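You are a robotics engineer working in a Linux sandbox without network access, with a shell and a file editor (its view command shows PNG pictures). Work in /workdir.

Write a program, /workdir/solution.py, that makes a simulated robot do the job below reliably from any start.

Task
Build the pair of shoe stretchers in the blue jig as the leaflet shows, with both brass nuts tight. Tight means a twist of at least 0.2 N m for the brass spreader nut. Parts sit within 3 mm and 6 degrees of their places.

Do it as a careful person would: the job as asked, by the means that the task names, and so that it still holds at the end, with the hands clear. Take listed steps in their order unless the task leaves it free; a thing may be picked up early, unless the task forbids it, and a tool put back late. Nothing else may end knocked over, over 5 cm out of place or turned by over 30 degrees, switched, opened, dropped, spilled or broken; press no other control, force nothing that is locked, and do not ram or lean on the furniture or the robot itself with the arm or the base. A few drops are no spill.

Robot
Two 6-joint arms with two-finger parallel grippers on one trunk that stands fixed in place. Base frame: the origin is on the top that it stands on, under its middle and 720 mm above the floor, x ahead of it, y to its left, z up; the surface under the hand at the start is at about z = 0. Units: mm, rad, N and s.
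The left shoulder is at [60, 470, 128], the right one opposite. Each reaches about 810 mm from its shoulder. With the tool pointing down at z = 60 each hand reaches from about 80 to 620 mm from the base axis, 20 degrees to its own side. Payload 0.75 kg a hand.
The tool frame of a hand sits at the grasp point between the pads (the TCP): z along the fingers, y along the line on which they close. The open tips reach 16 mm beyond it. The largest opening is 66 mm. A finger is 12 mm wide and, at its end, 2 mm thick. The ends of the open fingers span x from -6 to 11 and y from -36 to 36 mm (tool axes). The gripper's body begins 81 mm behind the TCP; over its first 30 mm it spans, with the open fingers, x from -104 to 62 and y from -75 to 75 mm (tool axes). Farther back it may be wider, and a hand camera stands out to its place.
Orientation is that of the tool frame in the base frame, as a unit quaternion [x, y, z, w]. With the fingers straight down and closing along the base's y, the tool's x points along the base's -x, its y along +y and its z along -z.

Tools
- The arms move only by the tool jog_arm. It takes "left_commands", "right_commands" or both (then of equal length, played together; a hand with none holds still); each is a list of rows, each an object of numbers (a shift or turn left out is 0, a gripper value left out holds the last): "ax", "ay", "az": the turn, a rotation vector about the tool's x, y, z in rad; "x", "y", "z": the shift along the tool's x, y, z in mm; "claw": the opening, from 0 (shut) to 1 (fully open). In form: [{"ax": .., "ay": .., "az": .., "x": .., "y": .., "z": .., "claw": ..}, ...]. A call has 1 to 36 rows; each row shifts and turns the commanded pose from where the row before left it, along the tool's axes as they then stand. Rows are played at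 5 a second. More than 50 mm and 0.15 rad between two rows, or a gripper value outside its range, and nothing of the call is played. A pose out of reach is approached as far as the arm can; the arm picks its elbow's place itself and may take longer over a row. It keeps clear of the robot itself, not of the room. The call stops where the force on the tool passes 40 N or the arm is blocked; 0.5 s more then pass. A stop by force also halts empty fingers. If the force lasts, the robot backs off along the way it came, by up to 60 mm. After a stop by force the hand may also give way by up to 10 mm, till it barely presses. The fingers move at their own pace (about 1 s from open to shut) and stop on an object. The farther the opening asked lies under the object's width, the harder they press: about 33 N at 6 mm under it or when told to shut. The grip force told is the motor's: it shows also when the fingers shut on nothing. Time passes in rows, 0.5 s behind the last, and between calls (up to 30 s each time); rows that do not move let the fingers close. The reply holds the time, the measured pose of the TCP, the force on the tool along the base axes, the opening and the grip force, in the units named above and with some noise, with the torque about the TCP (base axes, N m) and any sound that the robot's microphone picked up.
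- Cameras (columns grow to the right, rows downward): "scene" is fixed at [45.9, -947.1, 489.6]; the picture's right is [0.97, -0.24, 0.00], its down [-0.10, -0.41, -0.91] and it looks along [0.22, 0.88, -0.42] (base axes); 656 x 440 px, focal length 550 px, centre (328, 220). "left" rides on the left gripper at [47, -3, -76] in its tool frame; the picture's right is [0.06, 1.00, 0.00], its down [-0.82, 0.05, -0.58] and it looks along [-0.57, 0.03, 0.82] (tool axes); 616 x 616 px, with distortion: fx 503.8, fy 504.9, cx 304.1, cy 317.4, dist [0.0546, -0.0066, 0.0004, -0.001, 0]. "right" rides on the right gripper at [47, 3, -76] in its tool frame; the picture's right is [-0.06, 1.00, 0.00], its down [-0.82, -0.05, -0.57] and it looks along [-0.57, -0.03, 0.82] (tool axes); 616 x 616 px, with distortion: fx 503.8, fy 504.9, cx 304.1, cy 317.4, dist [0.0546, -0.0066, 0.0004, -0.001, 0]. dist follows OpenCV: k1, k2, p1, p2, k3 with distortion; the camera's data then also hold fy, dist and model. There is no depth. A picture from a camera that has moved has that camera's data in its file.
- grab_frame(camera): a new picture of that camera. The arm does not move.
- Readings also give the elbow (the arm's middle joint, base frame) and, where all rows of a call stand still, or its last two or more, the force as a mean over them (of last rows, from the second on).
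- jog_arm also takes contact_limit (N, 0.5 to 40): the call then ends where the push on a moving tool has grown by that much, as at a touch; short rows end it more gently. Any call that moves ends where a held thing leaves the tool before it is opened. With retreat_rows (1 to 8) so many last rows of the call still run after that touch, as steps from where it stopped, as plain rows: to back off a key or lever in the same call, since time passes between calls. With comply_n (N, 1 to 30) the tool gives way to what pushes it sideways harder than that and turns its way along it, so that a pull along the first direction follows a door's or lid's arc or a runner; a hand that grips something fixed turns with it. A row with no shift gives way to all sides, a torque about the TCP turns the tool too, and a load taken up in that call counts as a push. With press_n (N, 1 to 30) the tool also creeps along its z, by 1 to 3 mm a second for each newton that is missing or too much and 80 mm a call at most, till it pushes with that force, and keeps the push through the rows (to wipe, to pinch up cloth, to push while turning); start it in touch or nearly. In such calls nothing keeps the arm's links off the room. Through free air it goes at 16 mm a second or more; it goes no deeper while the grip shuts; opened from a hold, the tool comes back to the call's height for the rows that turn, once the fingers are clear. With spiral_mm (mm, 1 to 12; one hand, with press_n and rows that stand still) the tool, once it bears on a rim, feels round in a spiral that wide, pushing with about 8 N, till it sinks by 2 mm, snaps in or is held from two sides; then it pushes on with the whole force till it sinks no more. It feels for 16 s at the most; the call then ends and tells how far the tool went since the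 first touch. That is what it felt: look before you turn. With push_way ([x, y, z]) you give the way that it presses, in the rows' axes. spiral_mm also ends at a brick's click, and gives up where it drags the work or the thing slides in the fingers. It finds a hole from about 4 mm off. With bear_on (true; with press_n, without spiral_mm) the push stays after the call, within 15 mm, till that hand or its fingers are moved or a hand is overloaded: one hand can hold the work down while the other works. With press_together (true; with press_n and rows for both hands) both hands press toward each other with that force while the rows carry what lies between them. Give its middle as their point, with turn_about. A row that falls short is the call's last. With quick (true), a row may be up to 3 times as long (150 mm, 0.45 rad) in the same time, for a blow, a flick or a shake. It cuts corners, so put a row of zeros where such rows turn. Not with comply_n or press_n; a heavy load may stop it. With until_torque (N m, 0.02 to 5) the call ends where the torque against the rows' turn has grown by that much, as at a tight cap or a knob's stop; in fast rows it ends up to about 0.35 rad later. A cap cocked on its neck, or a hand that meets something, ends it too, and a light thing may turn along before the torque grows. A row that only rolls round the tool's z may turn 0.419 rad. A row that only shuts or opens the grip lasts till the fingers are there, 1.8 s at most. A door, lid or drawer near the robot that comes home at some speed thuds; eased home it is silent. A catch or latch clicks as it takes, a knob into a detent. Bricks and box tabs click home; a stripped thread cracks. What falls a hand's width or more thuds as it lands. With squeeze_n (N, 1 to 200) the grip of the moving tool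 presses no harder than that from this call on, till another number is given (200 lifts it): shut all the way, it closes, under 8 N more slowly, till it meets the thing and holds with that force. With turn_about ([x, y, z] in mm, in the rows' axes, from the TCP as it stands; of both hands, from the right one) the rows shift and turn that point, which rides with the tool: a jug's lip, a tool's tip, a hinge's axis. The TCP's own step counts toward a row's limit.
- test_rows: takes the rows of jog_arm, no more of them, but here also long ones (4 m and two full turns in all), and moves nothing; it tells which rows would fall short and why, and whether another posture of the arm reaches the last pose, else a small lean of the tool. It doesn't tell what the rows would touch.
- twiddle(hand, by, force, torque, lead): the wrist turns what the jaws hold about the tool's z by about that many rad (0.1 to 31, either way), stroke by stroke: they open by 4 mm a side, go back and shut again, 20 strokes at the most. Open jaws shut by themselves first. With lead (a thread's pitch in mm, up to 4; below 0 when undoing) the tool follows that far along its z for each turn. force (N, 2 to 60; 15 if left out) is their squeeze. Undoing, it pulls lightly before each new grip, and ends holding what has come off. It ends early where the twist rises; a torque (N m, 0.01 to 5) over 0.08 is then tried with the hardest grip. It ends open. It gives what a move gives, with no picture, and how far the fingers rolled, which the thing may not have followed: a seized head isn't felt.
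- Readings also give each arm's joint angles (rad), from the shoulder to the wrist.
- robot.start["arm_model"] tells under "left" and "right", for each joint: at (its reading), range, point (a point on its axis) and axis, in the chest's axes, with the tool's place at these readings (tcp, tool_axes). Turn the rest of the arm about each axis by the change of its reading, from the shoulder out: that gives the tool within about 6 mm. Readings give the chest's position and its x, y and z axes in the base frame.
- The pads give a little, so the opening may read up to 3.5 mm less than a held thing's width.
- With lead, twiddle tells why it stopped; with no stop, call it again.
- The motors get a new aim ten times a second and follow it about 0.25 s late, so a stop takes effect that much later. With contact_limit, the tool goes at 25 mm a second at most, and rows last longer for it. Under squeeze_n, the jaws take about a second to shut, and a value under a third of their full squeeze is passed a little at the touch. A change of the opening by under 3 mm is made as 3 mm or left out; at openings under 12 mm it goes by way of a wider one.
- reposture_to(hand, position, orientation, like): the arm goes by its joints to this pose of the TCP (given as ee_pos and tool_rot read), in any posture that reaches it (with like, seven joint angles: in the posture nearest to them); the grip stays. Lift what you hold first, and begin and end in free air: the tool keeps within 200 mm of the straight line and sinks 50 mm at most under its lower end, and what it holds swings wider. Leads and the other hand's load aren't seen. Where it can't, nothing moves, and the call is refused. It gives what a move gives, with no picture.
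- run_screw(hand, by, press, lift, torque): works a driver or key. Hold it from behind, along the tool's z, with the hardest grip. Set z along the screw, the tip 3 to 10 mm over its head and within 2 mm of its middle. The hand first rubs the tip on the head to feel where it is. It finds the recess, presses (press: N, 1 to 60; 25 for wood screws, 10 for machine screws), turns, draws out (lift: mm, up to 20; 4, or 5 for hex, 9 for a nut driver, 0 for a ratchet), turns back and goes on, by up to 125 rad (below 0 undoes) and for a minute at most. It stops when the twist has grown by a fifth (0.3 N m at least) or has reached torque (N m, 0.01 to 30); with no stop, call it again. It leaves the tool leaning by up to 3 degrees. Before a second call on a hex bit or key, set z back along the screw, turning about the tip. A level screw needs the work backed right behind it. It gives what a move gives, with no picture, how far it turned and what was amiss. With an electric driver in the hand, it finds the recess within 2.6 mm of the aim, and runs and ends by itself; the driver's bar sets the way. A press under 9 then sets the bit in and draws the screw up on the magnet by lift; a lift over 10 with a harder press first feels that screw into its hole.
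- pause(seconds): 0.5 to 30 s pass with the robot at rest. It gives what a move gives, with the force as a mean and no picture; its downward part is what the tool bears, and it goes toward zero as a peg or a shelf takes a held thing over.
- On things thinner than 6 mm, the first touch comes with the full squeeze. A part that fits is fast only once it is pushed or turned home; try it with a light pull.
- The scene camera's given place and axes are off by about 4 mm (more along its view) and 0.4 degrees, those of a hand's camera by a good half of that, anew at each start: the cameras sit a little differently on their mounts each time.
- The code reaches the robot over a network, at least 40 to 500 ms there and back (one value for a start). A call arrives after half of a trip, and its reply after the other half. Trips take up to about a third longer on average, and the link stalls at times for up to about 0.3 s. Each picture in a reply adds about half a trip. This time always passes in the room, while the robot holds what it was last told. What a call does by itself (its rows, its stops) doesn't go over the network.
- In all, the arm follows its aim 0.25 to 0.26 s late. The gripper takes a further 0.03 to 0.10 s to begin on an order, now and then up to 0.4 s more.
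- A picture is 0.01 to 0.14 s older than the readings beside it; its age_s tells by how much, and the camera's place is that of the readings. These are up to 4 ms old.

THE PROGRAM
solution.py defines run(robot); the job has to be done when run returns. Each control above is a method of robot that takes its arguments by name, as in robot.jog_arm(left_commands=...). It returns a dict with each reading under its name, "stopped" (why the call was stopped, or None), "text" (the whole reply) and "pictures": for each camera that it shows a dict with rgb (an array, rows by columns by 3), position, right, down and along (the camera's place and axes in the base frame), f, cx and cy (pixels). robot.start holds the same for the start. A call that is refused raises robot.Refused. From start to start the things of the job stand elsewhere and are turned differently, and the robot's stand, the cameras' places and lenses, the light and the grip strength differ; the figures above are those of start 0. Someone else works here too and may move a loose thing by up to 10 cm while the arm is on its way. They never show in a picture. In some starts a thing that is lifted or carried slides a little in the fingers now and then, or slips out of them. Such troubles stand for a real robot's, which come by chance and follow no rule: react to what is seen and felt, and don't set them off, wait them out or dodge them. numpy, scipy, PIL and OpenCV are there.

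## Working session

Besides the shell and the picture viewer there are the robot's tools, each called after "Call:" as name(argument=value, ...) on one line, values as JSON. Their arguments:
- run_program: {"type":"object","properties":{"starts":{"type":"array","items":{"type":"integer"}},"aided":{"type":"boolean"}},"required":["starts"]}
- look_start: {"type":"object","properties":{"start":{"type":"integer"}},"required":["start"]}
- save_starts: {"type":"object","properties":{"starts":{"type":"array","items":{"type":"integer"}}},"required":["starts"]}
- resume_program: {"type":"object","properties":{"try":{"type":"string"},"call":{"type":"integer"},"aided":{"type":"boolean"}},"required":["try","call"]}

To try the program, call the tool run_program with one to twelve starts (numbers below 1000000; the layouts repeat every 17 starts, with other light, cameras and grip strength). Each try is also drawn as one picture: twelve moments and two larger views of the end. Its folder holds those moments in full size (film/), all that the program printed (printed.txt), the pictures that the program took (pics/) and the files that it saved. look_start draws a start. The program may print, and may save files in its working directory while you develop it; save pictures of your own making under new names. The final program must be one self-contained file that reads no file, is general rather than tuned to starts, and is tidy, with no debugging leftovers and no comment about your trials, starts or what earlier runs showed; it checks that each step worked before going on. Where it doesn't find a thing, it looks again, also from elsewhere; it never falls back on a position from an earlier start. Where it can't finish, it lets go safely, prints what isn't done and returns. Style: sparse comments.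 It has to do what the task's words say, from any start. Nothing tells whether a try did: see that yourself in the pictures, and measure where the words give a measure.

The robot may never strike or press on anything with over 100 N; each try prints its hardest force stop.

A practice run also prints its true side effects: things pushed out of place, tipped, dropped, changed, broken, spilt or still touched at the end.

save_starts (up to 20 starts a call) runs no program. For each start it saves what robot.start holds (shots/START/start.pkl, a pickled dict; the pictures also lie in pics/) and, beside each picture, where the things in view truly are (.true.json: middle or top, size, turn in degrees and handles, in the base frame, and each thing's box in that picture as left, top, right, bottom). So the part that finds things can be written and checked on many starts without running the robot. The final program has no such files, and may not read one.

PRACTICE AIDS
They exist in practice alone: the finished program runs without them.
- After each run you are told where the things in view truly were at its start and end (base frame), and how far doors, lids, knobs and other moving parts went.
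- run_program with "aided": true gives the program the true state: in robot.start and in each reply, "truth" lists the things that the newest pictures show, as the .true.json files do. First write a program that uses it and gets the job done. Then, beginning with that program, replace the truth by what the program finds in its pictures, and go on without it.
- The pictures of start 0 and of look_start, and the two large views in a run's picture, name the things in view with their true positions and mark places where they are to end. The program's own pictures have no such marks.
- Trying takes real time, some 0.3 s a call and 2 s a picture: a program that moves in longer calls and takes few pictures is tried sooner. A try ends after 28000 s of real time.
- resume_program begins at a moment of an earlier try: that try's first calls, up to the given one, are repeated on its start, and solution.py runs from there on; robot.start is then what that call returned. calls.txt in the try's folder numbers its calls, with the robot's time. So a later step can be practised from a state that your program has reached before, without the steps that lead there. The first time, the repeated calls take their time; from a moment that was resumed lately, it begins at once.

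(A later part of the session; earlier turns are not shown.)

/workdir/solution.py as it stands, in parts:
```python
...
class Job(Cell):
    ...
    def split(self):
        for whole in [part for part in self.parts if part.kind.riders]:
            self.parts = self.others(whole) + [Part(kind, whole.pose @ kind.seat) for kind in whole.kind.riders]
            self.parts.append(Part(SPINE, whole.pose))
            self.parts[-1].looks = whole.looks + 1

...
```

Call:
run_program(starts=[3005,3006,3007,3008,3009,3010,3011,3012,3013,3014,3015,3016])

```text
start 3005: the program ran to its end; ended at 1449 s after 970 calls; force stops 0; side effects: none; picture: runs/028_start3005/film.png
truly, at the start (base frame, mm): stretcher spine middle [372.0, 207.0, 39.0], turned 92.0 degrees; cedar toe half middle [407.0, -233.0, 27.0], turned -90.0 degrees; cedar toe half middle [407.0, -166.0, 27.0], turned -90.0 degrees; cedar heel block middle [179.0, -170.0, 27.0], turned 3.0 degrees; spreader wedge middle [411.0, 400.0, 24.0], turned -31.0 degrees; stretcher spine middle [482.0, 299.0, 37.0], turned 81.0 degrees; cedar toe half middle [378.0, -472.0, 17.0], turned 135.0 degrees; cedar toe half middle [407.0, -301.0, 27.0], turned -90.0 degrees; cedar heel block middle [269.0, -227.0, 32.0], turned -114.0 degrees; spreader wedge middle [335.0, 388.0, 24.0], turned -162.0 degrees; brass spreader nut middle [255.0, 395.0, 17.0], turned 140.0 degrees; brass spreader nut middle [231.0, -401.0, 17.0], turned -163.0 degrees; stretcher jig middle [348.0, 0.0, 18.0], turned -90.0 degrees; stretcher board middle [348.0, 0.0, 11.0], turned -90.0 degrees; leaflet middle [621.0, 20.0, 133.0], turned -90.0 degrees
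truly, at the end (base frame, mm): stretcher spine middle [334.0, -55.0, 50.0], turned -90.0 degrees; cedar toe half middle [424.0, 82.0, 42.0], turned -90.0 degrees; cedar toe half middle [424.0, 30.0, 42.0], turned -90.0 degrees; cedar heel block middle [253.0, -54.0, 46.0], turned -91.0 degrees; spreader wedge middle [401.0, 56.0, 53.0], turned -90.0 degrees; stretcher spine middle [334.0, 56.0, 50.0], turned -90.0 degrees; cedar toe half middle [424.0, -30.0, 42.0], turned -91.0 degrees; cedar toe half middle [423.0, -82.0, 42.0], turned -91.0 degrees; cedar heel block middle [253.0, 56.0, 46.0], turned -90.0 degrees; spreader wedge middle [401.0, -56.0, 53.0], turned 89.0 degrees; brass spreader nut middle [401.0, 56.0, 73.0], turned -113.0 degrees; brass spreader nut middle [401.0, -55.0, 73.0], turned -59.0 degrees; stretcher jig middle [348.0, 0.0, 18.0], turned -90.0 degrees; stretcher board middle [348.0, 0.0, 11.0], turned -90.0 degrees

start 3006: the program ran to its end; ended at 2139 s after 1041 calls; force stops 0; side effects: none; picture: runs/028_start3006/film.png
truly, at the start (base frame, mm): stretcher spine middle [343.0, 175.0, 39.0], turned -90.0 degrees; cedar toe half middle [407.0, -233.0, 27.0], turned -90.0 degrees; cedar toe half middle [407.0, -166.0, 27.0], turned -90.0 degrees; cedar heel block middle [216.0, -330.0, 32.0], turned -79.0 degrees; spreader wedge middle [457.0, 436.0, 19.0], turned 163.0 degrees; stretcher spine middle [343.0, 270.0, 39.0], turned -90.0 degrees; cedar toe half middle [327.0, -449.0, 23.0], turned -163.0 degrees; cedar toe half middle [420.0, -475.0, 19.0], turned -152.0 degrees; cedar heel block middle [184.0, -261.0, 28.0], turned 102.0 degrees; spreader wedge middle [478.0, 313.0, 24.0], turned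 -103.0 degrees; brass spreader nut middle [192.0, 299.0, 13.0], turned -29.0 degrees; brass spreader nut middle [127.0, -180.0, 6.0], turned 138.0 degrees; stretcher jig middle [348.0, 0.0, 18.0], turned -90.0 degrees; stretcher board middle [348.0, 0.0, 11.0], turned -90.0 degrees; leaflet middle [618.0, 10.0, 133.0], turned -90.0 degrees
truly, at the end (base frame, mm): stretcher spine middle [334.0, -55.0, 50.0], turned -91.0 degrees; cedar toe half middle [424.0, 80.0, 42.0], turned -90.0 degrees; cedar toe half middle [423.0, 28.0, 42.0], turned -91.0 degrees; cedar heel block middle [254.0, -54.0, 46.0], turned -91.0 degrees; spreader wedge middle [402.0, 54.0, 53.0], turned -91.0 degrees; stretcher spine middle [334.0, 55.0, 50.0], turned -91.0 degrees; cedar toe half middle [424.0, -30.0, 42.0], turned -91.0 degrees; cedar toe half middle [423.0, -82.0, 42.0], turned -91.0 degrees; cedar heel block middle [253.0, 56.0, 46.0], turned -90.0 degrees; spreader wedge middle [401.0, -56.0, 53.0], turned -91.0 degrees; brass spreader nut middle [401.0, 54.0, 73.0], turned -101.0 degrees; brass spreader nut middle [401.0, -56.0, 73.0], turned -127.0 degrees; stretcher jig middle [348.0, 0.0, 18.0], turned -90.0 degrees; stretcher board middle [348.0, 0.0, 11.0], turned -90.0 degrees

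start 3007: the program ran to its end; ended at 1468 s after 914 calls; force stops 0; side effects: none; picture: runs/028_start3007/film.png
truly, at the start (base frame, mm): stretcher spine middle [343.0, 175.0, 39.0], turned -90.0 degrees; cedar toe half middle [381.0, -468.0, 19.0], turned 133.0 degrees; cedar toe half middle [407.0, -166.0, 27.0], turned -90.0 degrees; cedar heel block middle [242.0, -155.0, 32.0], turned -90.0 degrees; spreader wedge middle [410.0, 416.0, 24.0], turned -150.0 degrees; stretcher spine middle [326.0, 292.0, 39.0], turned 87.0 degrees; cedar toe half middle [407.0, -368.0, 27.0], turned -90.0 degrees; cedar toe half middle [407.0, -301.0, 27.0], turned -90.0 degrees; cedar heel block middle [230.0, -255.0, 32.0], turned -103.0 degrees; spreader wedge middle [341.0, 444.0, 13.0], turned -116.0 degrees; brass spreader nut middle [186.0, 230.0, 11.0], turned 20.0 degrees; brass spreader nut middle [217.0, -315.0, 17.0], turned 178.0 degrees; stretcher jig middle [348.0, 0.0, 18.0], turned -90.0 degrees; stretcher board middle [348.0, 0.0, 11.0], turned -90.0 degrees; leaflet middle [622.0, 29.0, 133.0], turned -88.0 degrees
truly, at the end (base frame, mm): stretcher spine middle [333.0, -55.0, 50.0], turned -90.0 degrees; cedar toe half middle [423.0, -29.0, 42.0], turned -91.0 degrees; cedar toe half middle [423.0, 30.0, 42.0], turned -90.0 degrees; cedar heel block middle [253.0, 56.0, 46.0], turned -90.0 degrees; spreader wedge middle [400.0, 56.0, 53.0], turned 89.0 degrees; stretcher spine middle [333.0, 56.0, 50.0], turned -90.0 degrees; cedar toe half middle [422.0, 83.0, 42.0], turned -90.0 degrees; cedar toe half middle [423.0, -82.0, 42.0], turned -91.0 degrees; cedar heel block middle [253.0, -54.0, 46.0], turned -90.0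 degrees; spreader wedge middle [399.0, -55.0, 53.0], turned 89.0 degrees; brass spreader nut middle [400.0, 56.0, 73.0], turned 90.0 degrees; brass spreader nut middle [400.0, -55.0, 73.0], turned -67.0 degrees; stretcher jig middle [348.0, 0.0, 18.0], turned -90.0 degrees; stretcher board middle [348.0, 0.0, 11.0], turned -90.0 degrees

start 3008: the program ran to its end; ended at 1543 s after 928 calls; force stops 0; side effects: none; picture: runs/028_start3008/film.png
truly, at the start (base frame, mm): stretcher spine middle [383.0, 172.0, 39.0], turned 99.0 degrees; cedar toe half middle [407.0, -233.0, 27.0], turned -90.0 degrees; cedar toe half middle [407.0, -166.0, 27.0], turned -90.0 degrees; cedar heel block middle [245.0, -150.0, 32.0], turned 1.0 degrees; spreader wedge middle [495.0, 363.0, 24.0], turned 7.0 degrees; stretcher spine middle [343.0, 270.0, 39.0], turned -90.0 degrees; cedar toe half middle [396.0, -454.0, 22.0], turned 144.0 degrees; cedar toe half middle [407.0, -301.0, 27.0], turned -90.0 degrees; cedar heel block middle [250.0, -416.0, 32.0], turned -138.0 degrees; spreader wedge middle [432.0, 393.0, 24.0], turned 92.0 degrees; brass spreader nut middle [207.0, 158.0, 17.0], turned 35.0 degrees; brass spreader nut middle [239.0, -328.0, 17.0], turned -36.0 degrees; stretcher jig middle [348.0, 0.0, 18.0], turned -90.0 degrees; stretcher board middle [348.0, 0.0, 11.0], turned -90.0 degrees; leaflet middle [627.0, 45.0, 133.0], turned -86.0 degrees
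truly, at the end (base frame, mm): stretcher spine middle [334.0, -55.0, 50.0], turned -91.0 degrees; cedar toe half middle [423.0, 81.0, 42.0], turned -90.0 degrees; cedar toe half middle [424.0, 29.0, 42.0], turned -90.0 degrees; cedar heel block middle [254.0, 56.0, 46.0], turned -90.0 degrees; spreader wedge middle [402.0, -56.0, 53.0], turned -91.0 degrees; stretcher spine middle [334.0, 56.0, 50.0], turned -90.0 degrees; cedar toe half middle [424.0, -30.0, 42.0], turned -91.0 degrees; cedar toe half middle [423.0, -83.0, 42.0], turned -91.0 degrees; cedar heel block middle [254.0, -54.0, 46.0], turned -90.0 degrees; spreader wedge middle [401.0, 55.0, 53.0], turned 90.0 degrees; brass spreader nut middle [401.0, 55.0, 73.0], turned -79.0 degrees; brass spreader nut middle [401.0, -56.0, 73.0], turned 88.0 degrees; stretcher jig middle [348.0, 0.0, 18.0], turned -90.0 degrees; stretcher board middle [348.0, 0.0, 11.0], turned -90.0 degrees

start 3009: the program ran to its end; ended at 1582 s after 936 calls; force stops 0; side effects: none; picture: runs/028_start3009/film.png
truly, at the start (base frame, mm): stretcher spine middle [343.0, 175.0, 39.0], turned -90.0 degrees; cedar toe half middle [363.0, -459.0, 17.0], turned -119.0 degrees; cedar toe half middle [407.0, -166.0, 27.0], turned -90.0 degrees; cedar heel block middle [233.0, -163.0, 32.0], turned -89.0 degrees; stretcher spine middle [424.0, 259.0, 39.0], turned -93.0 degrees; cedar toe half middle [407.0, -368.0, 27.0], turned -90.0 degrees; cedar toe half middle [407.0, -301.0, 27.0], turned -90.0 degrees; cedar heel block middle [244.0, -281.0, 32.0], turned -65.0 degrees; spreader wedge middle [349.0, 413.0, 24.0], turned 116.0 degrees; brass spreader nut middle [217.0, 337.0, 17.0], turned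 31.0 degrees; brass spreader nut middle [237.0, -342.0, 17.0], turned 92.0 degrees; stretcher jig middle [348.0, 0.0, 18.0], turned -90.0 degrees; stretcher board middle [348.0, 0.0, 11.0], turned -90.0 degrees; leaflet middle [636.0, -12.0, 133.0], turned -89.0 degrees
truly, at the end (base frame, mm): stretcher spine middle [333.0, -55.0, 50.0], turned -91.0 degrees; cedar toe half middle [424.0, -30.0, 42.0], turned -91.0 degrees; cedar toe half middle [424.0, 27.0, 42.0], turned -91.0 degrees; cedar heel block middle [254.0, 56.0, 46.0], turned -90.0 degrees; spreader wedge middle [401.0, -56.0, 53.0], turned -91.0 degrees; stretcher spine middle [334.0, 55.0, 50.0], turned -90.0 degrees; cedar toe half middle [424.0, 80.0, 42.0], turned -91.0 degrees; cedar toe half middle [423.0, -83.0, 42.0], turned -91.0 degrees; cedar heel block middle [253.0, -54.0, 46.0], turned -91.0 degrees; spreader wedge middle [401.0, 54.0, 53.0], turned 89.0 degrees; brass spreader nut middle [401.0, 54.0, 73.0], turned 143.0 degrees; brass spreader nut middle [400.0, -56.0, 73.0], turned -119.0 degrees; stretcher jig middle [348.0, 0.0, 18.0], turned -90.0 degrees; stretcher board middle [348.0, 0.0, 11.0], turned -90.0 degrees

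start 3010: the program ran to its end; ended at 1532 s after 959 calls; force stops 0; side effects: none; picture: runs/028_start3010/film.png
truly, at the start (base frame, mm): stretcher spine middle [343.0, 175.0, 39.0], turned -90.0 degrees; cedar toe half middle [407.0, -233.0, 27.0], turned -90.0 degrees; cedar toe half middle [407.0, -166.0, 27.0], turned -90.0 degrees; cedar heel block middle [185.0, -264.0, 28.0], turned 166.0 degrees; spreader wedge middle [314.0, 379.0, 24.0], turned -40.0 degrees; stretcher spine middle [343.0, 270.0, 39.0], turned -90.0 degrees; cedar toe half middle [386.0, -463.0, 17.0], turned 95.0 degrees; cedar toe half middle [407.0, -301.0, 27.0], turned -90.0 degrees; cedar heel block middle [290.0, -202.0, 32.0], turned 19.0 degrees; spreader wedge middle [494.0, 231.0, 24.0], turned 175.0 degrees; brass spreader nut middle [218.0, 417.0, 17.0], turned -35.0 degrees; brass spreader nut middle [203.0, -394.0, 17.0], turned -147.0 degrees; stretcher jig middle [348.0, 0.0, 18.0], turned -90.0 degrees; stretcher board middle [348.0, 0.0, 11.0], turned -90.0 degrees; leaflet middle [625.0, -32.0, 133.0], turned -91.0 degrees
truly, at the end (base frame, mm): stretcher spine middle [333.0, -55.0, 50.0], turned -90.0 degrees; cedar toe half middle [424.0, 82.0, 42.0], turned -90.0 degrees; cedar toe half middle [424.0, 30.0, 42.0], turned -90.0 degrees; cedar heel block middle [253.0, -54.0, 46.0], turned -90.0 degrees; spreader wedge middle [402.0, 56.0, 53.0], turned 90.0 degrees; stretcher spine middle [334.0, 56.0, 50.0], turned -90.0 degrees; cedar toe half middle [423.0, -29.0, 42.0], turned -91.0 degrees; cedar toe half middle [423.0, -82.0, 42.0], turned -91.0 degrees; cedar heel block middle [253.0, 55.0, 46.0], turned -90.0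 degrees; spreader wedge middle [400.0, -55.0, 53.0], turned 89.0 degrees; brass spreader nut middle [401.0, 56.0, 73.0], turned 84.0 degrees; brass spreader nut middle [400.0, -55.0, 73.0], turned -29.0 degrees; stretcher jig middle [348.0, 0.0, 18.0], turned -90.0 degrees; stretcher board middle [348.0, 0.0, 11.0], turned -90.0 degrees

start 3011: the program ran to its end; ended at 1856 s after 976 calls; force stops 0; side effects: none; picture: runs/028_start3011/film.png
truly, at the start (base frame, mm): stretcher spine middle [343.0, 175.0, 39.0], turned -90.0 degrees; cedar toe half middle [407.0, -233.0, 27.0], turned -90.0 degrees; cedar toe half middle [407.0, -166.0, 27.0], turned -90.0 degrees; cedar heel block middle [209.0, -397.0, 32.0], turned -81.0 degrees; spreader wedge middle [392.0, 360.0, 24.0], turned 21.0 degrees; stretcher spine middle [343.0, 270.0, 39.0], turned -90.0 degrees; cedar toe half middle [407.0, -368.0, 27.0], turned -90.0 degrees; cedar toe half middle [373.0, -468.0, 17.0], turned -80.0 degrees; cedar heel block middle [208.0, -183.0, 32.0], turned 83.0 degrees; spreader wedge middle [509.0, 349.0, 14.0], turned 6.0 degrees; brass spreader nut middle [250.0, -238.0, 17.0], turned -157.0 degrees; stretcher jig middle [348.0, 0.0, 18.0], turned -90.0 degrees; stretcher board middle [348.0, 0.0, 11.0], turned -90.0 degrees; leaflet middle [624.0, 28.0, 133.0], turned -93.0 degrees
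truly, at the end (base frame, mm): stretcher spine middle [333.0, -55.0, 50.0], turned -91.0 degrees; cedar toe half middle [424.0, 80.0, 42.0], turned -91.0 degrees; cedar toe half middle [423.0, 28.0, 42.0], turned -90.0 degrees; cedar heel block middle [253.0, -55.0, 46.0], turned -90.0 degrees; spreader wedge middle [401.0, 54.0, 53.0], turned 89.0 degrees; stretcher spine middle [334.0, 54.0, 50.0], turned -90.0 degrees; cedar toe half middle [424.0, -30.0, 42.0], turned -91.0 degrees; cedar toe half middle [423.0, -83.0, 42.0], turned -91.0 degrees; cedar heel block middle [254.0, 55.0, 46.0], turned -90.0 degrees; spreader wedge middle [400.0, -56.0, 53.0], turned -91.0 degrees; brass spreader nut middle [401.0, 54.0, 73.0], turned 104.0 degrees; brass spreader nut middle [400.0, -56.0, 73.0], turned -46.0 degrees; stretcher jig middle [348.0, 0.0, 18.0], turned -90.0 degrees; stretcher board middle [348.0, 0.0, 11.0], turned -90.0 degrees

start 3012: the program ran to its end; ended at 1422 s after 950 calls; force stops 0; side effects: none; picture: runs/028_start3012/film.png
truly, at the start (base frame, mm): stretcher spine middle [343.0, 175.0, 39.0], turned -90.0 degrees; cedar toe half middle [407.0, -233.0, 27.0], turned -90.0 degrees; cedar toe half middle [407.0, -166.0, 27.0], turned -90.0 degrees; cedar heel block middle [283.0, -435.0, 27.0], turned 59.0 degrees; spreader wedge middle [492.0, 321.0, 24.0], turned 127.0 degrees; stretcher spine middle [343.0, 270.0, 39.0], turned -90.0 degrees; cedar toe half middle [407.0, -368.0, 27.0], turned -90.0 degrees; cedar toe half middle [407.0, -301.0, 27.0], turned -90.0 degrees; cedar heel block middle [237.0, -197.0, 32.0], turned 165.0 degrees; spreader wedge middle [337.0, 394.0, 24.0], turned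 -135.0 degrees; brass spreader nut middle [268.0, 330.0, 17.0], turned -90.0 degrees; brass spreader nut middle [152.0, -24.0, 6.0], turned -71.0 degrees; stretcher jig middle [348.0, 0.0, 18.0], turned -90.0 degrees; stretcher board middle [348.0, 0.0, 11.0], turned -90.0 degrees; leaflet middle [636.0, -34.0, 133.0], turned -91.0 degrees
truly, at the end (base frame, mm): stretcher spine middle [333.0, -55.0, 50.0], turned -91.0 degrees; cedar toe half middle [424.0, 80.0, 42.0], turned -90.0 degrees; cedar toe half middle [423.0, 28.0, 42.0], turned -91.0 degrees; cedar heel block middle [252.0, -55.0, 46.0], turned -91.0 degrees; spreader wedge middle [399.0, -56.0, 53.0], turned 89.0 degrees; stretcher spine middle [334.0, 55.0, 50.0], turned -90.0 degrees; cedar toe half middle [422.0, -30.0, 42.0], turned -91.0 degrees; cedar toe half middle [421.0, -83.0, 42.0], turned -91.0 degrees; cedar heel block middle [254.0, 55.0, 46.0], turned -90.0 degrees; spreader wedge middle [401.0, 54.0, 53.0], turned -91.0 degrees; brass spreader nut middle [401.0, 55.0, 73.0], turned 0.0 degrees; brass spreader nut middle [400.0, -56.0, 73.0], turned 39.0 degrees; stretcher jig middle [348.0, 0.0, 18.0], turned -90.0 degrees; stretcher board middle [348.0, 0.0, 11.0], turned -90.0 degrees

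start 3013: the program ran to its end; ended at 1409 s after 966 calls; force stops 0; side effects: none; picture: runs/028_start3013/film.png
truly, at the start (base frame, mm): stretcher spine middle [343.0, 175.0, 39.0], turned -90.0 degrees; cedar toe half middle [407.0, -233.0, 27.0], turned -90.0 degrees; cedar toe half middle [407.0, -166.0, 27.0], turned -90.0 degrees; cedar heel block middle [239.0, -157.0, 32.0], turned 39.0 degrees; spreader wedge middle [410.0, 334.0, 24.0], turned 17.0 degrees; stretcher spine middle [343.0, 270.0, 39.0], turned -90.0 degrees; cedar toe half middle [407.0, -301.0, 27.0], turned -90.0 degrees; cedar heel block middle [198.0, -273.0, 32.0], turned -118.0 degrees; spreader wedge middle [517.0, 379.0, 13.0], turned -10.0 degrees; brass spreader nut middle [74.0, 136.0, 6.0], turned -35.0 degrees; brass spreader nut middle [211.0, -395.0, 17.0], turned 26.0 degrees; stretcher jig middle [348.0, 0.0, 18.0], turned -90.0 degrees; stretcher board middle [348.0, 0.0, 11.0], turned -90.0 degrees; leaflet middle [621.0, 44.0, 133.0], turned -89.0 degrees
truly, at the end (base frame, mm): stretcher spine middle [333.0, -55.0, 50.0], turned -91.0 degrees; cedar toe half middle [421.0, 82.0, 42.0], turned -90.0 degrees; cedar toe half middle [422.0, 29.0, 42.0], turned -90.0 degrees; cedar heel block middle [252.0, 55.0, 46.0], turned -91.0 degrees; spreader wedge middle [399.0, 55.0, 53.0], turned 89.0 degrees; stretcher spine middle [332.0, 56.0, 50.0], turned -90.0 degrees; cedar toe half middle [423.0, -30.0, 42.0], turned -91.0 degrees; cedar toe half middle [423.0, -82.0, 42.0], turned -90.0 degrees; cedar heel block middle [253.0, -54.0, 46.0], turned -91.0 degrees; spreader wedge middle [401.0, -56.0, 53.0], turned -90.0 degrees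; brass spreader nut middle [399.0, 56.0, 73.0], turned 106.0 degrees; brass spreader nut middle [400.0, -56.0, 73.0], turned 169.0 degrees; stretcher jig middle [348.0, 0.0, 18.0], turned -90.0 degrees; stretcher board middle [348.0, 0.0, 11.0], turned -90.0 degrees; leaflet middle [621.0, 44.0, 133.0], turned -89.0 degrees

start 3014: the program ran to its end; ended at 1741 s after 1099 calls; force stops 0; side effects: none; picture: runs/028_start3014/film.png
truly, at the start (base frame, mm): stretcher spine middle [343.0, 175.0, 39.0], turned -90.0 degrees; cedar toe half middle [407.0, -233.0, 27.0], turned -90.0 degrees; cedar toe half middle [407.0, -166.0, 27.0], turned -90.0 degrees; cedar heel block middle [221.0, -381.0, 32.0], turned -175.0 degrees; spreader wedge middle [557.0, 267.0, 14.0], turned -73.0 degrees; stretcher spine middle [343.0, 270.0, 39.0], turned -90.0 degrees; cedar toe half middle [372.0, -483.0, 17.0], turned -36.0 degrees; cedar toe half middle [407.0, -301.0, 27.0], turned -90.0 degrees; cedar heel block middle [256.0, -160.0, 32.0], turned -5.0 degrees; spreader wedge middle [465.0, 460.0, 15.0], turned 22.0 degrees; brass spreader nut middle [201.0, 431.0, 11.0], turned 114.0 degrees; brass spreader nut middle [212.0, -243.0, 17.0], turned 127.0 degrees; stretcher jig middle [348.0, 0.0, 18.0], turned -90.0 degrees; stretcher board middle [348.0, 0.0, 11.0], turned -90.0 degrees; leaflet middle [619.0, -59.0, 133.0], turned -88.0 degrees
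truly, at the end (base frame, mm): stretcher spine middle [333.0, -55.0, 50.0], turned -90.0 degrees; cedar toe half middle [423.0, 82.0, 42.0], turned -90.0 degrees; cedar toe half middle [423.0, 29.0, 42.0], turned -90.0 degrees; cedar heel block middle [253.0, -54.0, 46.0], turned -90.0 degrees; spreader wedge middle [401.0, -55.0, 53.0], turned 90.0 degrees; stretcher spine middle [334.0, 56.0, 50.0], turned -90.0 degrees; cedar toe half middle [423.0, -29.0, 42.0], turned -91.0 degrees; cedar toe half middle [423.0, -82.0, 42.0], turned -90.0 degrees; cedar heel block middle [254.0, 56.0, 46.0], turned -90.0 degrees; spreader wedge middle [401.0, 56.0, 53.0], turned -90.0 degrees; brass spreader nut middle [401.0, 56.0, 73.0], turned -131.0 degrees; brass spreader nut middle [400.0, -55.0, 73.0], turned -74.0 degrees; stretcher jig middle [348.0, 0.0, 18.0], turned -90.0 degrees; stretcher board middle [348.0, 0.0, 11.0], turned -90.0 degrees; leaflet middle [619.0, -59.0, 133.0], turned -88.0 degrees

start 3015: the program ran to its end; ended at 1804 s after 982 calls; force stops 0; side effects: none; picture: runs/028_start3015/film.png
truly, at the start (base frame, mm): stretcher spine middle [343.0, 175.0, 39.0], turned -90.0 degrees; cedar toe half middle [407.0, -233.0, 27.0], turned -90.0 degrees; cedar toe half middle [407.0, -166.0, 27.0], turned -90.0 degrees; cedar heel block middle [234.0, -172.0, 32.0], turned -111.0 degrees; spreader wedge middle [465.0, 365.0, 24.0], turned -111.0 degrees; stretcher spine middle [343.0, 270.0, 39.0], turned -90.0 degrees; cedar toe half middle [407.0, -368.0, 27.0], turned -90.0 degrees; cedar toe half middle [407.0, -301.0, 27.0], turned -90.0 degrees; cedar heel block middle [207.0, -288.0, 32.0], turned 75.0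 degrees; spreader wedge middle [414.0, 376.0, 24.0], turned -89.0 degrees; brass spreader nut middle [232.0, 428.0, 12.0], turned -64.0 degrees; brass spreader nut middle [292.0, -401.0, 17.0], turned 30.0 degrees; stretcher jig middle [348.0, 0.0, 18.0], turned -90.0 degrees; stretcher board middle [348.0, 0.0, 11.0], turned -90.0 degrees; leaflet middle [618.0, 40.0, 133.0], turned -91.0 degrees
truly, at the end (base frame, mm): stretcher spine middle [332.0, -55.0, 50.0], turned -91.0 degrees; cedar toe half middle [424.0, 82.0, 42.0], turned -90.0 degrees; cedar toe half middle [424.0, 29.0, 42.0], turned -90.0 degrees; cedar heel block middle [254.0, 56.0, 46.0], turned -90.0 degrees; spreader wedge middle [400.0, -56.0, 53.0], turned 88.0 degrees; stretcher spine middle [334.0, 56.0, 50.0], turned -90.0 degrees; cedar toe half middle [422.0, -30.0, 42.0], turned -91.0 degrees; cedar toe half middle [422.0, -83.0, 42.0], turned -92.0 degrees; cedar heel block middle [253.0, -55.0, 46.0], turned -91.0 degrees; spreader wedge middle [401.0, 56.0, 53.0], turned 90.0 degrees; brass spreader nut middle [401.0, 55.0, 73.0], turned -48.0 degrees; brass spreader nut middle [399.0, -56.0, 73.0], turned 144.0 degrees; stretcher jig middle [348.0, 0.0, 18.0], turned -90.0 degrees; stretcher board middle [348.0, 0.0, 11.0], turned -90.0 degrees; leaflet middle [618.0, 40.0, 133.0], turned -91.0 degrees

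start 3016: the program ran to its end; ended at 1618 s after 986 calls; force stops 0; side effects: none; picture: runs/028_start3016/film.png
truly, at the start (base frame, mm): stretcher spine middle [343.0, 175.0, 39.0], turned -90.0 degrees; cedar toe half middle [407.0, -233.0, 27.0], turned -90.0 degrees; cedar toe half middle [407.0, -166.0, 27.0], turned -90.0 degrees; cedar heel block middle [278.0, -260.0, 32.0], turned 119.0 degrees; spreader wedge middle [544.0, 382.0, 15.0], turned 71.0 degrees; stretcher spine middle [347.0, 301.0, 39.0], turned -102.0 degrees; cedar toe half middle [345.0, -470.0, 17.0], turned 103.0 degrees; cedar toe half middle [407.0, -301.0, 27.0], turned -90.0 degrees; cedar heel block middle [146.0, -313.0, 22.0], turned 10.0 degrees; spreader wedge middle [408.0, 455.0, 15.0], turned -170.0 degrees; brass spreader nut middle [210.0, 212.0, 17.0], turned -178.0 degrees; brass spreader nut middle [155.0, -128.0, 6.0], turned 145.0 degrees; stretcher jig middle [348.0, 0.0, 18.0], turned -90.0 degrees; stretcher board middle [348.0, 0.0, 11.0], turned -90.0 degrees; leaflet middle [637.0, -23.0, 133.0], turned -90.0 degrees
truly, at the end (base frame, mm): stretcher spine middle [333.0, -55.0, 50.0], turned -90.0 degrees; cedar toe half middle [423.0, 82.0, 42.0], turned -91.0 degrees; cedar toe half middle [422.0, 29.0, 42.0], turned -91.0 degrees; cedar heel block middle [252.0, 56.0, 46.0], turned -90.0 degrees; spreader wedge middle [401.0, -55.0, 53.0], turned 90.0 degrees; stretcher spine middle [333.0, 56.0, 50.0], turned -90.0 degrees; cedar toe half middle [423.0, -29.0, 42.0], turned -91.0 degrees; cedar toe half middle [423.0, -81.0, 42.0], turned -90.0 degrees; cedar heel block middle [253.0, -54.0, 46.0], turned -90.0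 degrees; spreader wedge middle [399.0, 56.0, 53.0], turned 89.0 degrees; brass spreader nut middle [400.0, 56.0, 73.0], turned -81.0 degrees; brass spreader nut middle [400.0, -55.0, 73.0], turned -132.0 degrees; stretcher jig middle [348.0, 0.0, 18.0], turned -90.0 degrees; stretcher board middle [348.0, 0.0, 11.0], turned -90.0 degrees
```

```bash
cd /workdir; for d in runs/028_*; do echo "$d printed:$(wc -c < $d/printed.txt) $(tr '\n' ' ' < $d/printed.txt | cut -c1-200)"; grep -v -E "^[0-9]+ [0-9.]+ s (jog_arm|grab_frame|pause)$" $d/calls.txt | sed -E 's/^[0-9]+ [0-9.]+ s //; s/row [0-9]+//' | cut -c1-130 | sort | uniq -c; done; cat my/lastpics.py; cd my; python3 lastpics.py 028 2
```

```text
runs/028_start3005 printed:0 
runs/028_start3006 printed:0 
runs/028_start3007 printed:0 
runs/028_start3008 printed:0 
runs/028_start3009 printed:0 
runs/028_start3010 printed:0 
runs/028_start3011 printed:0 
runs/028_start3012 printed:0 
runs/028_start3013 printed:0 
runs/028_start3014 printed:0 
runs/028_start3015 printed:0 
runs/028_start3016 printed:0 
import sys,glob,os,cv2,numpy as np
ims=[]
for r in sorted(glob.glob(f'/workdir/runs/{sys.argv[1]}_start*')):
    ps=sorted(glob.glob(r+'/pics/*.png'),key=lambda p:int(os.path.basename(p).split('_')[0]))
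    im=cv2.imread(ps[-int(sys.argv[2]) if len(sys.argv)>2 else -1]); im=cv2.resize(im[::-1,::-1],(400,400),interpolation=cv2.INTER_AREA)
    cv2.putText(im,r.split('start')[1],(5,22),0,0.8,(0,255,255),2); ims.append(im)
while len(ims)%4: ims.append(ims[0]*0)
cv2.imwrite('o.png',np.vstack([np.hstack(ims[i:i+4]) for i in range(0,len(ims),4)]))
```

View /workdir/my/o.png

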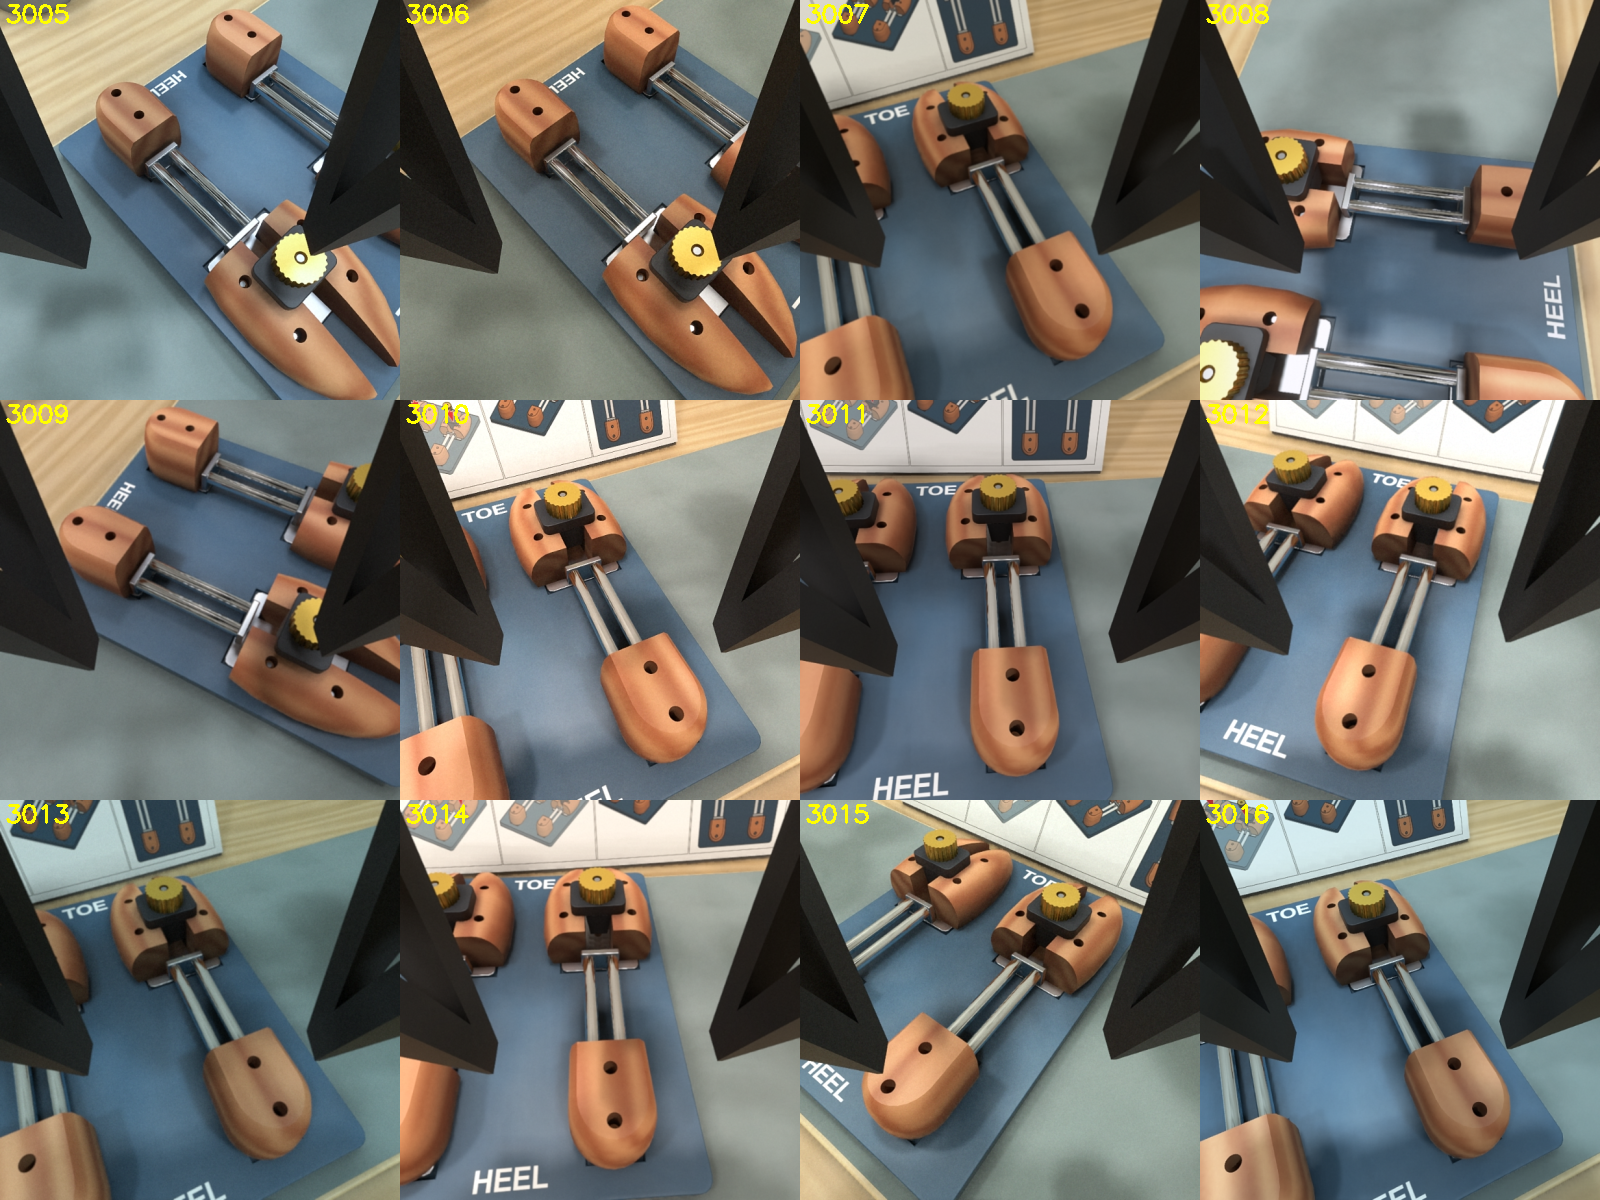

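```bash
cd /workdir; cmp solution.py my/pure_028.py && echo same; python3 -m py_compile solution.py && echo compiles; ls -t | head -30; grep -n "open(\|import \|truth" solution.py | head -20; grep -n "pause\|def recover" solution.py
```

```text
same
compiles
__pycache__
runs
solution.py
my
shots
pics
start0
7:import collections
8:import contextlib
9:import functools
10:import itertools
12:import cv2
13:import numpy as np
14:from scipy.spatial import ConvexHull
15:from scipy.spatial.transform import Rotation
336:        reply = robot.pause(seconds=1)
2031:    def recover(self):
2034:            arm.call('pause', seconds=0.5)
```

```bash
cd /workdir; find . -name calls.txt -printf '%T@ %p\n' | sort -n | tail -14
```

```text
0.0000000000 ./runs/026_start2012/calls.txt
0.0000000000 ./runs/027_start2008/calls.txt
0.0000000000 ./runs/028_start3005/calls.txt
0.0000000000 ./runs/028_start3006/calls.txt
0.0000000000 ./runs/028_start3007/calls.txt
0.0000000000 ./runs/028_start3008/calls.txt
0.0000000000 ./runs/028_start3009/calls.txt
0.0000000000 ./runs/028_start3010/calls.txt
0.0000000000 ./runs/028_start3011/calls.txt
0.0000000000 ./runs/028_start3012/calls.txt
0.0000000000 ./runs/028_start3013/calls.txt
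0.0000000000 ./runs/028_start3014/calls.txt
0.0000000000 ./runs/028_start3015/calls.txt
0.0000000000 ./runs/028_start3016/calls.txt
```

```bash
cd /workdir; sed -n 2020,2116p solution.py; for d in runs/028_start30*; do echo "$d calls=$(wc -l < $d/calls.txt) pauses=$(grep -c pause $d/calls.txt) printed=$(wc -c < $d/printed.txt)"; done; grep -n pause runs/028_start30*/calls.txt | cut -c1-170; ls runs/028_start3005
```

```text
                return self.insert(arm, station, move) if move.final else self.put_down(arm, move)
        loose = [part for part in self.parts if part.kind.base is kind and not part.station]
        if not loose and not self.seated(kind, station):
            return self.search()
        if obstacles:
            wanted = [part.kind.base for part in obstacles] == [kind]
            return self.pick(*self.choose(obstacles, goals if wanted else None, station))
        if self.seated(kind, station):
            return self.tighten(self.seated(kind, station))
        self.pick(*self.choose(loose, goals, station))

    def recover(self):
        """Get the hands clear after a step has gone wrong, and note where to look."""
        for arm in self.arms:
            arm.call('pause', seconds=0.5)
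            dropped = arm.dropped
            if dropped:
                self.unsure.append(np.r_[apply(arm.tool() @ arm.load.pose, arm.load.shape.middle)[:2], JIG_TOP])
                arm.load = None
            elif arm.load and arm.tool()[2, 3] < 150:
                self.unsure.append(np.r_[arm.tool()[:2, 3], JIG_TOP])
            cramped = self.clearance(arm.tool(), arm.opening, arm.load) < (29 if arm.load else 12)
            if dropped or cramped or norm(arm.lag) > 12:
                arm.relax()
                if not arm.load and arm.opening > 5:
                    arm.grip(arm.opening + 8)
                arm.withdraw(45)
            if arm.load:
                arm.load.misses += 1
                self.look_at_load(arm)

    def step(self):
        """Do the next thing that is needed. Tells whether there was one."""
        strangers = [arm for arm in self.arms if not arm.calibrated]
        if strangers:
            self.learn_arm(strangers[0])
        elif not self.searches:
            self.furnish()
            self.search()
        elif self.unsure and not any(arm.load for arm in self.arms):
            place = self.unsure[-1]
            self.unsure = [other for other in self.unsure if norm(other - place) > 45]
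            self.examine(place)
        elif self.undone():
            self.inspected = False
            self.advance(*self.undone()[0])
        elif not self.inspected:
            self.inspected, self.unsure = True, [np.array([-20, y, 45]) for y in (-STATION, STATION)]
        else:
            return False
        return True

    def work(self):
        """Go on till all is done, or till many steps in a row have brought it no further."""
        shaken, left, idle = False, len(STEPS), 0
        while idle < 45 and self.searches < 8:
            try:
                if shaken:
                    shaken = False
                    self.recover()
                elif not self.step():
                    return
            except (Trouble, ValueError):
                shaken, idle = True, idle + 1
            left, idle = min(left, len(self.undone())), 0 if len(self.undone()) < left else idle + 1

    def let_go(self, arm):
        """Set down what a hand holds, on a free spot or else right where it is."""
        try:
            arm.load.misses = 5
            self.put_down(arm, self.choose([arm.load], None, 0, arm)[1])
        except Trouble:
            load, arm.load = arm.load, None
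            if load:
                arm.lower(shift(z=-hover(load.shape, arm.tool() @ load.pose)) @ arm.tool(arm.aim))
            arm.grip(MAX_OPENING)
            arm.withdraw()

    def finish(self):
        """Take the hands clear, and tell what is not done."""
        for arm in self.arms:
            with contextlib.suppress(Trouble):
                if arm.load:
                    self.let_go(arm)
            with contextlib.suppress(Trouble):
                self.park(arm)
        for kind, station in self.undone():
            state = 'tight' if self.seated(kind, station) else 'in place'
            print(f'Not done: the {kind.name} of the {"left" if station > 0 else "right"} stretcher is not {state}.')


def run(robot):
    job = Job(robot)
    try:
        job.work()
    finally:
        job.finish()
runs/028_start3005 calls=970 pauses=2 printed=0
runs/028_start3006 calls=1041 pauses=2 printed=0
runs/028_start3007 calls=914 pauses=2 printed=0
runs/028_start3008 calls=928 pauses=4 printed=0
runs/028_start3009 calls=936 pauses=2 printed=0
runs/028_start3010 calls=959 pauses=2 printed=0
runs/028_start3011 calls=976 pauses=4 printed=0
runs/028_start3012 calls=950 pauses=2 printed=0
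runs/028_start3013 calls=966 pauses=2 printed=0
runs/028_start3014 calls=1099 pauses=2 printed=0
runs/028_start3015 calls=982 pauses=2 printed=0
runs/028_start3016 calls=986 pauses=4 printed=0
runs/028_start3005/calls.txt:1:1 1.6 s pause
runs/028_start3005/calls.txt:3:3 3.2 s pause
runs/028_start3006/calls.txt:1:1 1.8 s pause
runs/028_start3006/calls.txt:3:3 4.6 s pause
runs/028_start3007/calls.txt:1:1 1.6 s pause
runs/028_start3007/calls.txt:3:3 3.6 s pause
runs/028_start3008/calls.txt:1:1 1.7 s pause
runs/028_start3008/calls.txt:3:3 3.8 s pause
runs/028_start3008/calls.txt:728:728 1265.0 s pause
runs/028_start3008/calls.txt:732:732 1270.2 s pause
runs/028_start3009/calls.txt:1:1 1.7 s pause
runs/028_start3009/calls.txt:3:3 3.9 s pause
runs/028_start3010/calls.txt:1:1 1.6 s pause
runs/028_start3010/calls.txt:3:3 3.5 s pause
runs/028_start3011/calls.txt:1:1 1.8 s pause
runs/028_start3011/calls.txt:3:3 4.7 s pause
runs/028_start3011/calls.txt:227:227 561.0 s pause
runs/028_start3011/calls.txt:228:228 562.5 s pause
runs/028_start3012/calls.txt:1:1 1.6 s pause
runs/028_start3012/calls.txt:3:3 3.3 s pause
runs/028_start3013/calls.txt:1:1 1.6 s pause
runs/028_start3013/calls.txt:3:3 3.2 s pause
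runs/028_start3014/calls.txt:1:1 1.6 s pause
runs/028_start3014/calls.txt:3:3 3.4 s pause
runs/028_start3015/calls.txt:1:1 1.7 s pause
runs/028_start3015/calls.txt:3:3 4.1 s pause
runs/028_start3016/calls.txt:1:1 1.7 s pause
runs/028_start3016/calls.txt:3:3 3.7 s pause
runs/028_start3016/calls.txt:975:975 1597.2 s pause
runs/028_start3016/calls.txt:976:976 1598.4 s pause
calls.txt
film
film.png
pics
printed.txt
solution.py
```

```bash
cd /workdir; echo 3008; sed -n 718,740p runs/028_start3008/calls.txt | cut -c1-200; echo 3011; sed -n 217,236p runs/028_start3011/calls.txt | cut -c1-200; echo 3016; sed -n 962,986p runs/028_start3016/calls.txt | cut -c1-200; ls runs/028_start3008/pics | wc -l; ls runs/028_start3008/pics | head -8; grep -n "raise Trouble" solution.py
```

```text
3008
718 1250.3 s jog_arm
719 1251.3 s jog_arm
720 1252.4 s jog_arm
721 1253.3 s jog_arm
722 1254.3 s jog_arm
723 1256.3 s jog_arm
724 1258.2 s jog_arm
725 1262.3 s jog_arm
726 1263.2 s jog_arm
727 1263.5 s grab_frame
728 1265.0 s pause
729 1265.9 s jog_arm
730 1266.8 s jog_arm
731 1269.0 s jog_arm
732 1270.2 s pause
733 1272.1 s jog_arm
734 1272.4 s grab_frame
735 1277.9 s jog_arm
736 1278.1 s grab_frame
737 1282.1 s jog_arm
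738 1282.3 s grab_frame
739 1287.2 s jog_arm
740 1288.2 s jog_arm
3011
217 541.1 s jog_arm
218 543.7 s jog_arm
219 544.1 s grab_frame
220 545.9 s jog_arm
221 548.5 s jog_arm
222 551.4 s jog_arm
223 553.0 s jog_arm
224 555.2 s jog_arm
225 555.8 s grab_frame
226 559.6 s jog_arm
227 561.0 s pause
228 562.5 s pause
229 563.8 s jog_arm
230 566.1 s jog_arm
231 568.3 s jog_arm
232 568.8 s grab_frame
233 573.1 s jog_arm
234 573.6 s grab_frame
235 581.3 s jog_arm
236 581.8 s grab_frame
3016
962 1574.3 s jog_arm
963 1575.3 s jog_arm
964 1576.3 s jog_arm
965 1577.2 s jog_arm
966 1578.3 s jog_arm
967 1580.3 s jog_arm
968 1582.0 s jog_arm
969 1582.2 s grab_frame
970 1587.4 s jog_arm
971 1587.6 s grab_frame
972 1591.5 s jog_arm
973 1591.7 s grab_frame
974 1596.0 s jog_arm
975 1597.2 s pause
976 1598.4 s pause
977 1599.3 s jog_arm
978 1600.3 s jog_arm
979 1602.4 s jog_arm
980 1606.0 s jog_arm
981 1606.2 s grab_frame
982 1608.9 s jog_arm
983 1609.1 s grab_frame
984 1612.9 s jog_arm
985 1613.1 s grab_frame
986 1618.2 s jog_arm
332
000_left.json
000_left.png
000_right.json
000_right.png
000_scene.json
000_scene.png
002_left.json
002_left.png
359:            raise Trouble(f'the robot refused a move: {refusal}')
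469:                raise Trouble(f'the {self.name} arm was stopped on its way')
472:                raise Trouble(f'the {self.load.kind.name} has slipped out')
477:            raise Trouble(f'the {self.name} arm does not reach that far')
479:            raise Trouble(f'the {self.name} arm is held up by something')
499:            raise Trouble(f'the {self.name} arm cannot go that way')
548:            raise Trouble(f'the {self.name} hand was stopped in a turn')
1292:            raise Trouble(f'the {arm.name} arm finds no free way')
1324:        raise Trouble(f'the {arm.name} arm finds no place to look from')
1343:        raise Trouble('the jig is not to be seen')
1362:        raise Trouble(f'the {arm.name} camera does not make out the jig')
1827:            raise Trouble(f'the fingers do not get round the {part.kind.name}')
1830:            raise Trouble(f'the grip on the {part.kind.name} has failed')
1920:            raise Trouble('the nut is not where it should be')
1935:            raise Trouble('the hand does not come to rest round the nut')
1938:            raise Trouble('the grip on the nut has failed')
1983:        raise Trouble('the nut does not get tight')
2010:        raise Trouble(f'no grip takes the {parts[0].kind.name} to its place')
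```

```bash
cd /workdir; sed -n 455,482p solution.py; sed -n 1810,1845p solution.py; python3 - <<'E'
import glob,os,cv2,numpy as np
rows=[]
for s,c in ((3008,728),(3011,227),(3016,975)):
    fs=sorted(glob.glob(f'runs/028_start{s}/pics/*.png'))
    n=[int(os.path.basename(f).split('_')[0]) for f in fs]
    print(s,n[-5:],len(fs))
    grabs=[int(l.split()[0]) for l in open(f'runs/028_start{s}/calls.txt') if 'grab_frame' in l]
    print(len(grabs),grabs[:5],n[:8])
E
```

```text
        for q in path:
            move = np.where(np.abs(q - self.aim) > 0.0008, q - self.aim, 0)
            self.way, run = np.where(move, np.sign(move), self.way), np.where(move * run < 0, 0, run) + move
            self.aim = self.aim + move
            rows += self.rows_to(self.aim + self.way * PLAY - DROOP * np.sin(self.aim[1] + 0.2))
        if opening is not None:
            rows[0]['claw'] = float(np.clip(opening / MAX_OPENING, 0, 1))
        for first in range(0, len(rows), 36):
            reply = self.jog(rows[first:first + 36], **options)
            if reply['stopped'] and 'contact_limit' in options and not self.dropped:
                line = np.linspace(start, self.command, 100)
                return self.restart(line[norm((self.tool(line) - self.tool())[:, :3, 3]).argmin()])
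            if reply['stopped']:
                self.restart()
                raise Trouble(f'the {self.name} arm was stopped on its way')
            if self.dropped:
                self.restart(self.q if first + 36 < len(rows) else self.command)
                raise Trouble(f'the {self.load.kind.name} has slipped out')
        if 'out of reach' not in reply['text']:
            self.correct(gain, np.clip(np.abs(run) / 0.008 + [0, 1, 1, 0, 1, 0], 0, 1))
        elif norm(self.lag) > 6 or f'row {len(rows) - first}:' in reply['text']:
            self.restart()
            raise Trouble(f'the {self.name} arm does not reach that far')
        if gain and norm(self.lag) > 18 + 6 * np.abs(run[:3]).max():
            raise Trouble(f'the {self.name} arm is held up by something')

    def correct(self, gain, moved):
        """Learn from what the joints have missed, as far as they have moved at all."""
        self.travel(arm, arm.solve(make(65 * up) @ part.pose @ move.grip)[0], MAX_OPENING)
        view = self.snap(arm)
        pose, score = self.refit(part, [view], LEVEL)
        distance, angle = apart(part.kind, pose, part.pose)
        self.unsure.append(part.place)
        if score > (0.55 if part.looks else FAIR) and distance < 5 and angle < 0.12:
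            part.pose = pose
        elif part.looks < 3:
            return self.failures.pop()
        if not part.looks and self.cluttered(view, apply(pose, move.grip[:3, 3]), 48):
            return self.failures.pop()
        slack = arm.tool(view.q) @ inv(view.tool)
        target = slack @ part.pose @ move.grip
        height = np.clip(part.points[:, 2].max() - apply(target, TIPS)[0, 2] + 4, 10, 30)
        arm.glide(make((height + 18) * up) @ target, opening=move.before)
        arm.settle(make(height * up) @ target, up, TIPS, 1.2)
        if arm.lower(target, up) > 5.5:
            raise Trouble(f'the fingers do not get round the {part.kind.name}')
        arm.grip(0)
        if not -5 < arm.opening - move.width < 2.5:
            raise Trouble(f'the grip on the {part.kind.name} has failed')
        self.parts.remove(part)
        self.failures.pop()
        place, part.pose = self.unsure.pop(), inv(arm.tool()) @ slack @ part.pose
        part.pose[1, 3] -= (part.pose @ move.grip)[1, 3]
        arm.load, arm.width, part.taken, part.looks, part.misses = part, move.width, part.pose, 0, 0
        on_jig = ground(place) == JIG_TOP
        arm.glide(shift(z=max(part.kind.entry + 8, 26) if on_jig else 26) @ arm.tool(arm.aim), 5)
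        if on_jig:
            self.unsure.append(place)
        self.look_at_load(arm, fresh=True)

    def release(self, arm, move, pose):
        """Let go, draw back and take a picture of the part."""
        part = arm.load
        arm.relax()
3008 [974, 976, 979, 981, 983] 166
163 [2, 4, 7, 9, 11] [0, 0, 0, 2, 4, 8, 11, 13]
3011 [860, 889, 907, 938, 969] 167
164 [2, 4, 7, 9, 11] [0, 0, 0, 2, 4, 9, 12, 14]
3016 [858, 880, 912, 941, 975] 170
167 [2, 4, 7, 9, 11] [0, 0, 0, 2, 4, 8, 11, 13]
```

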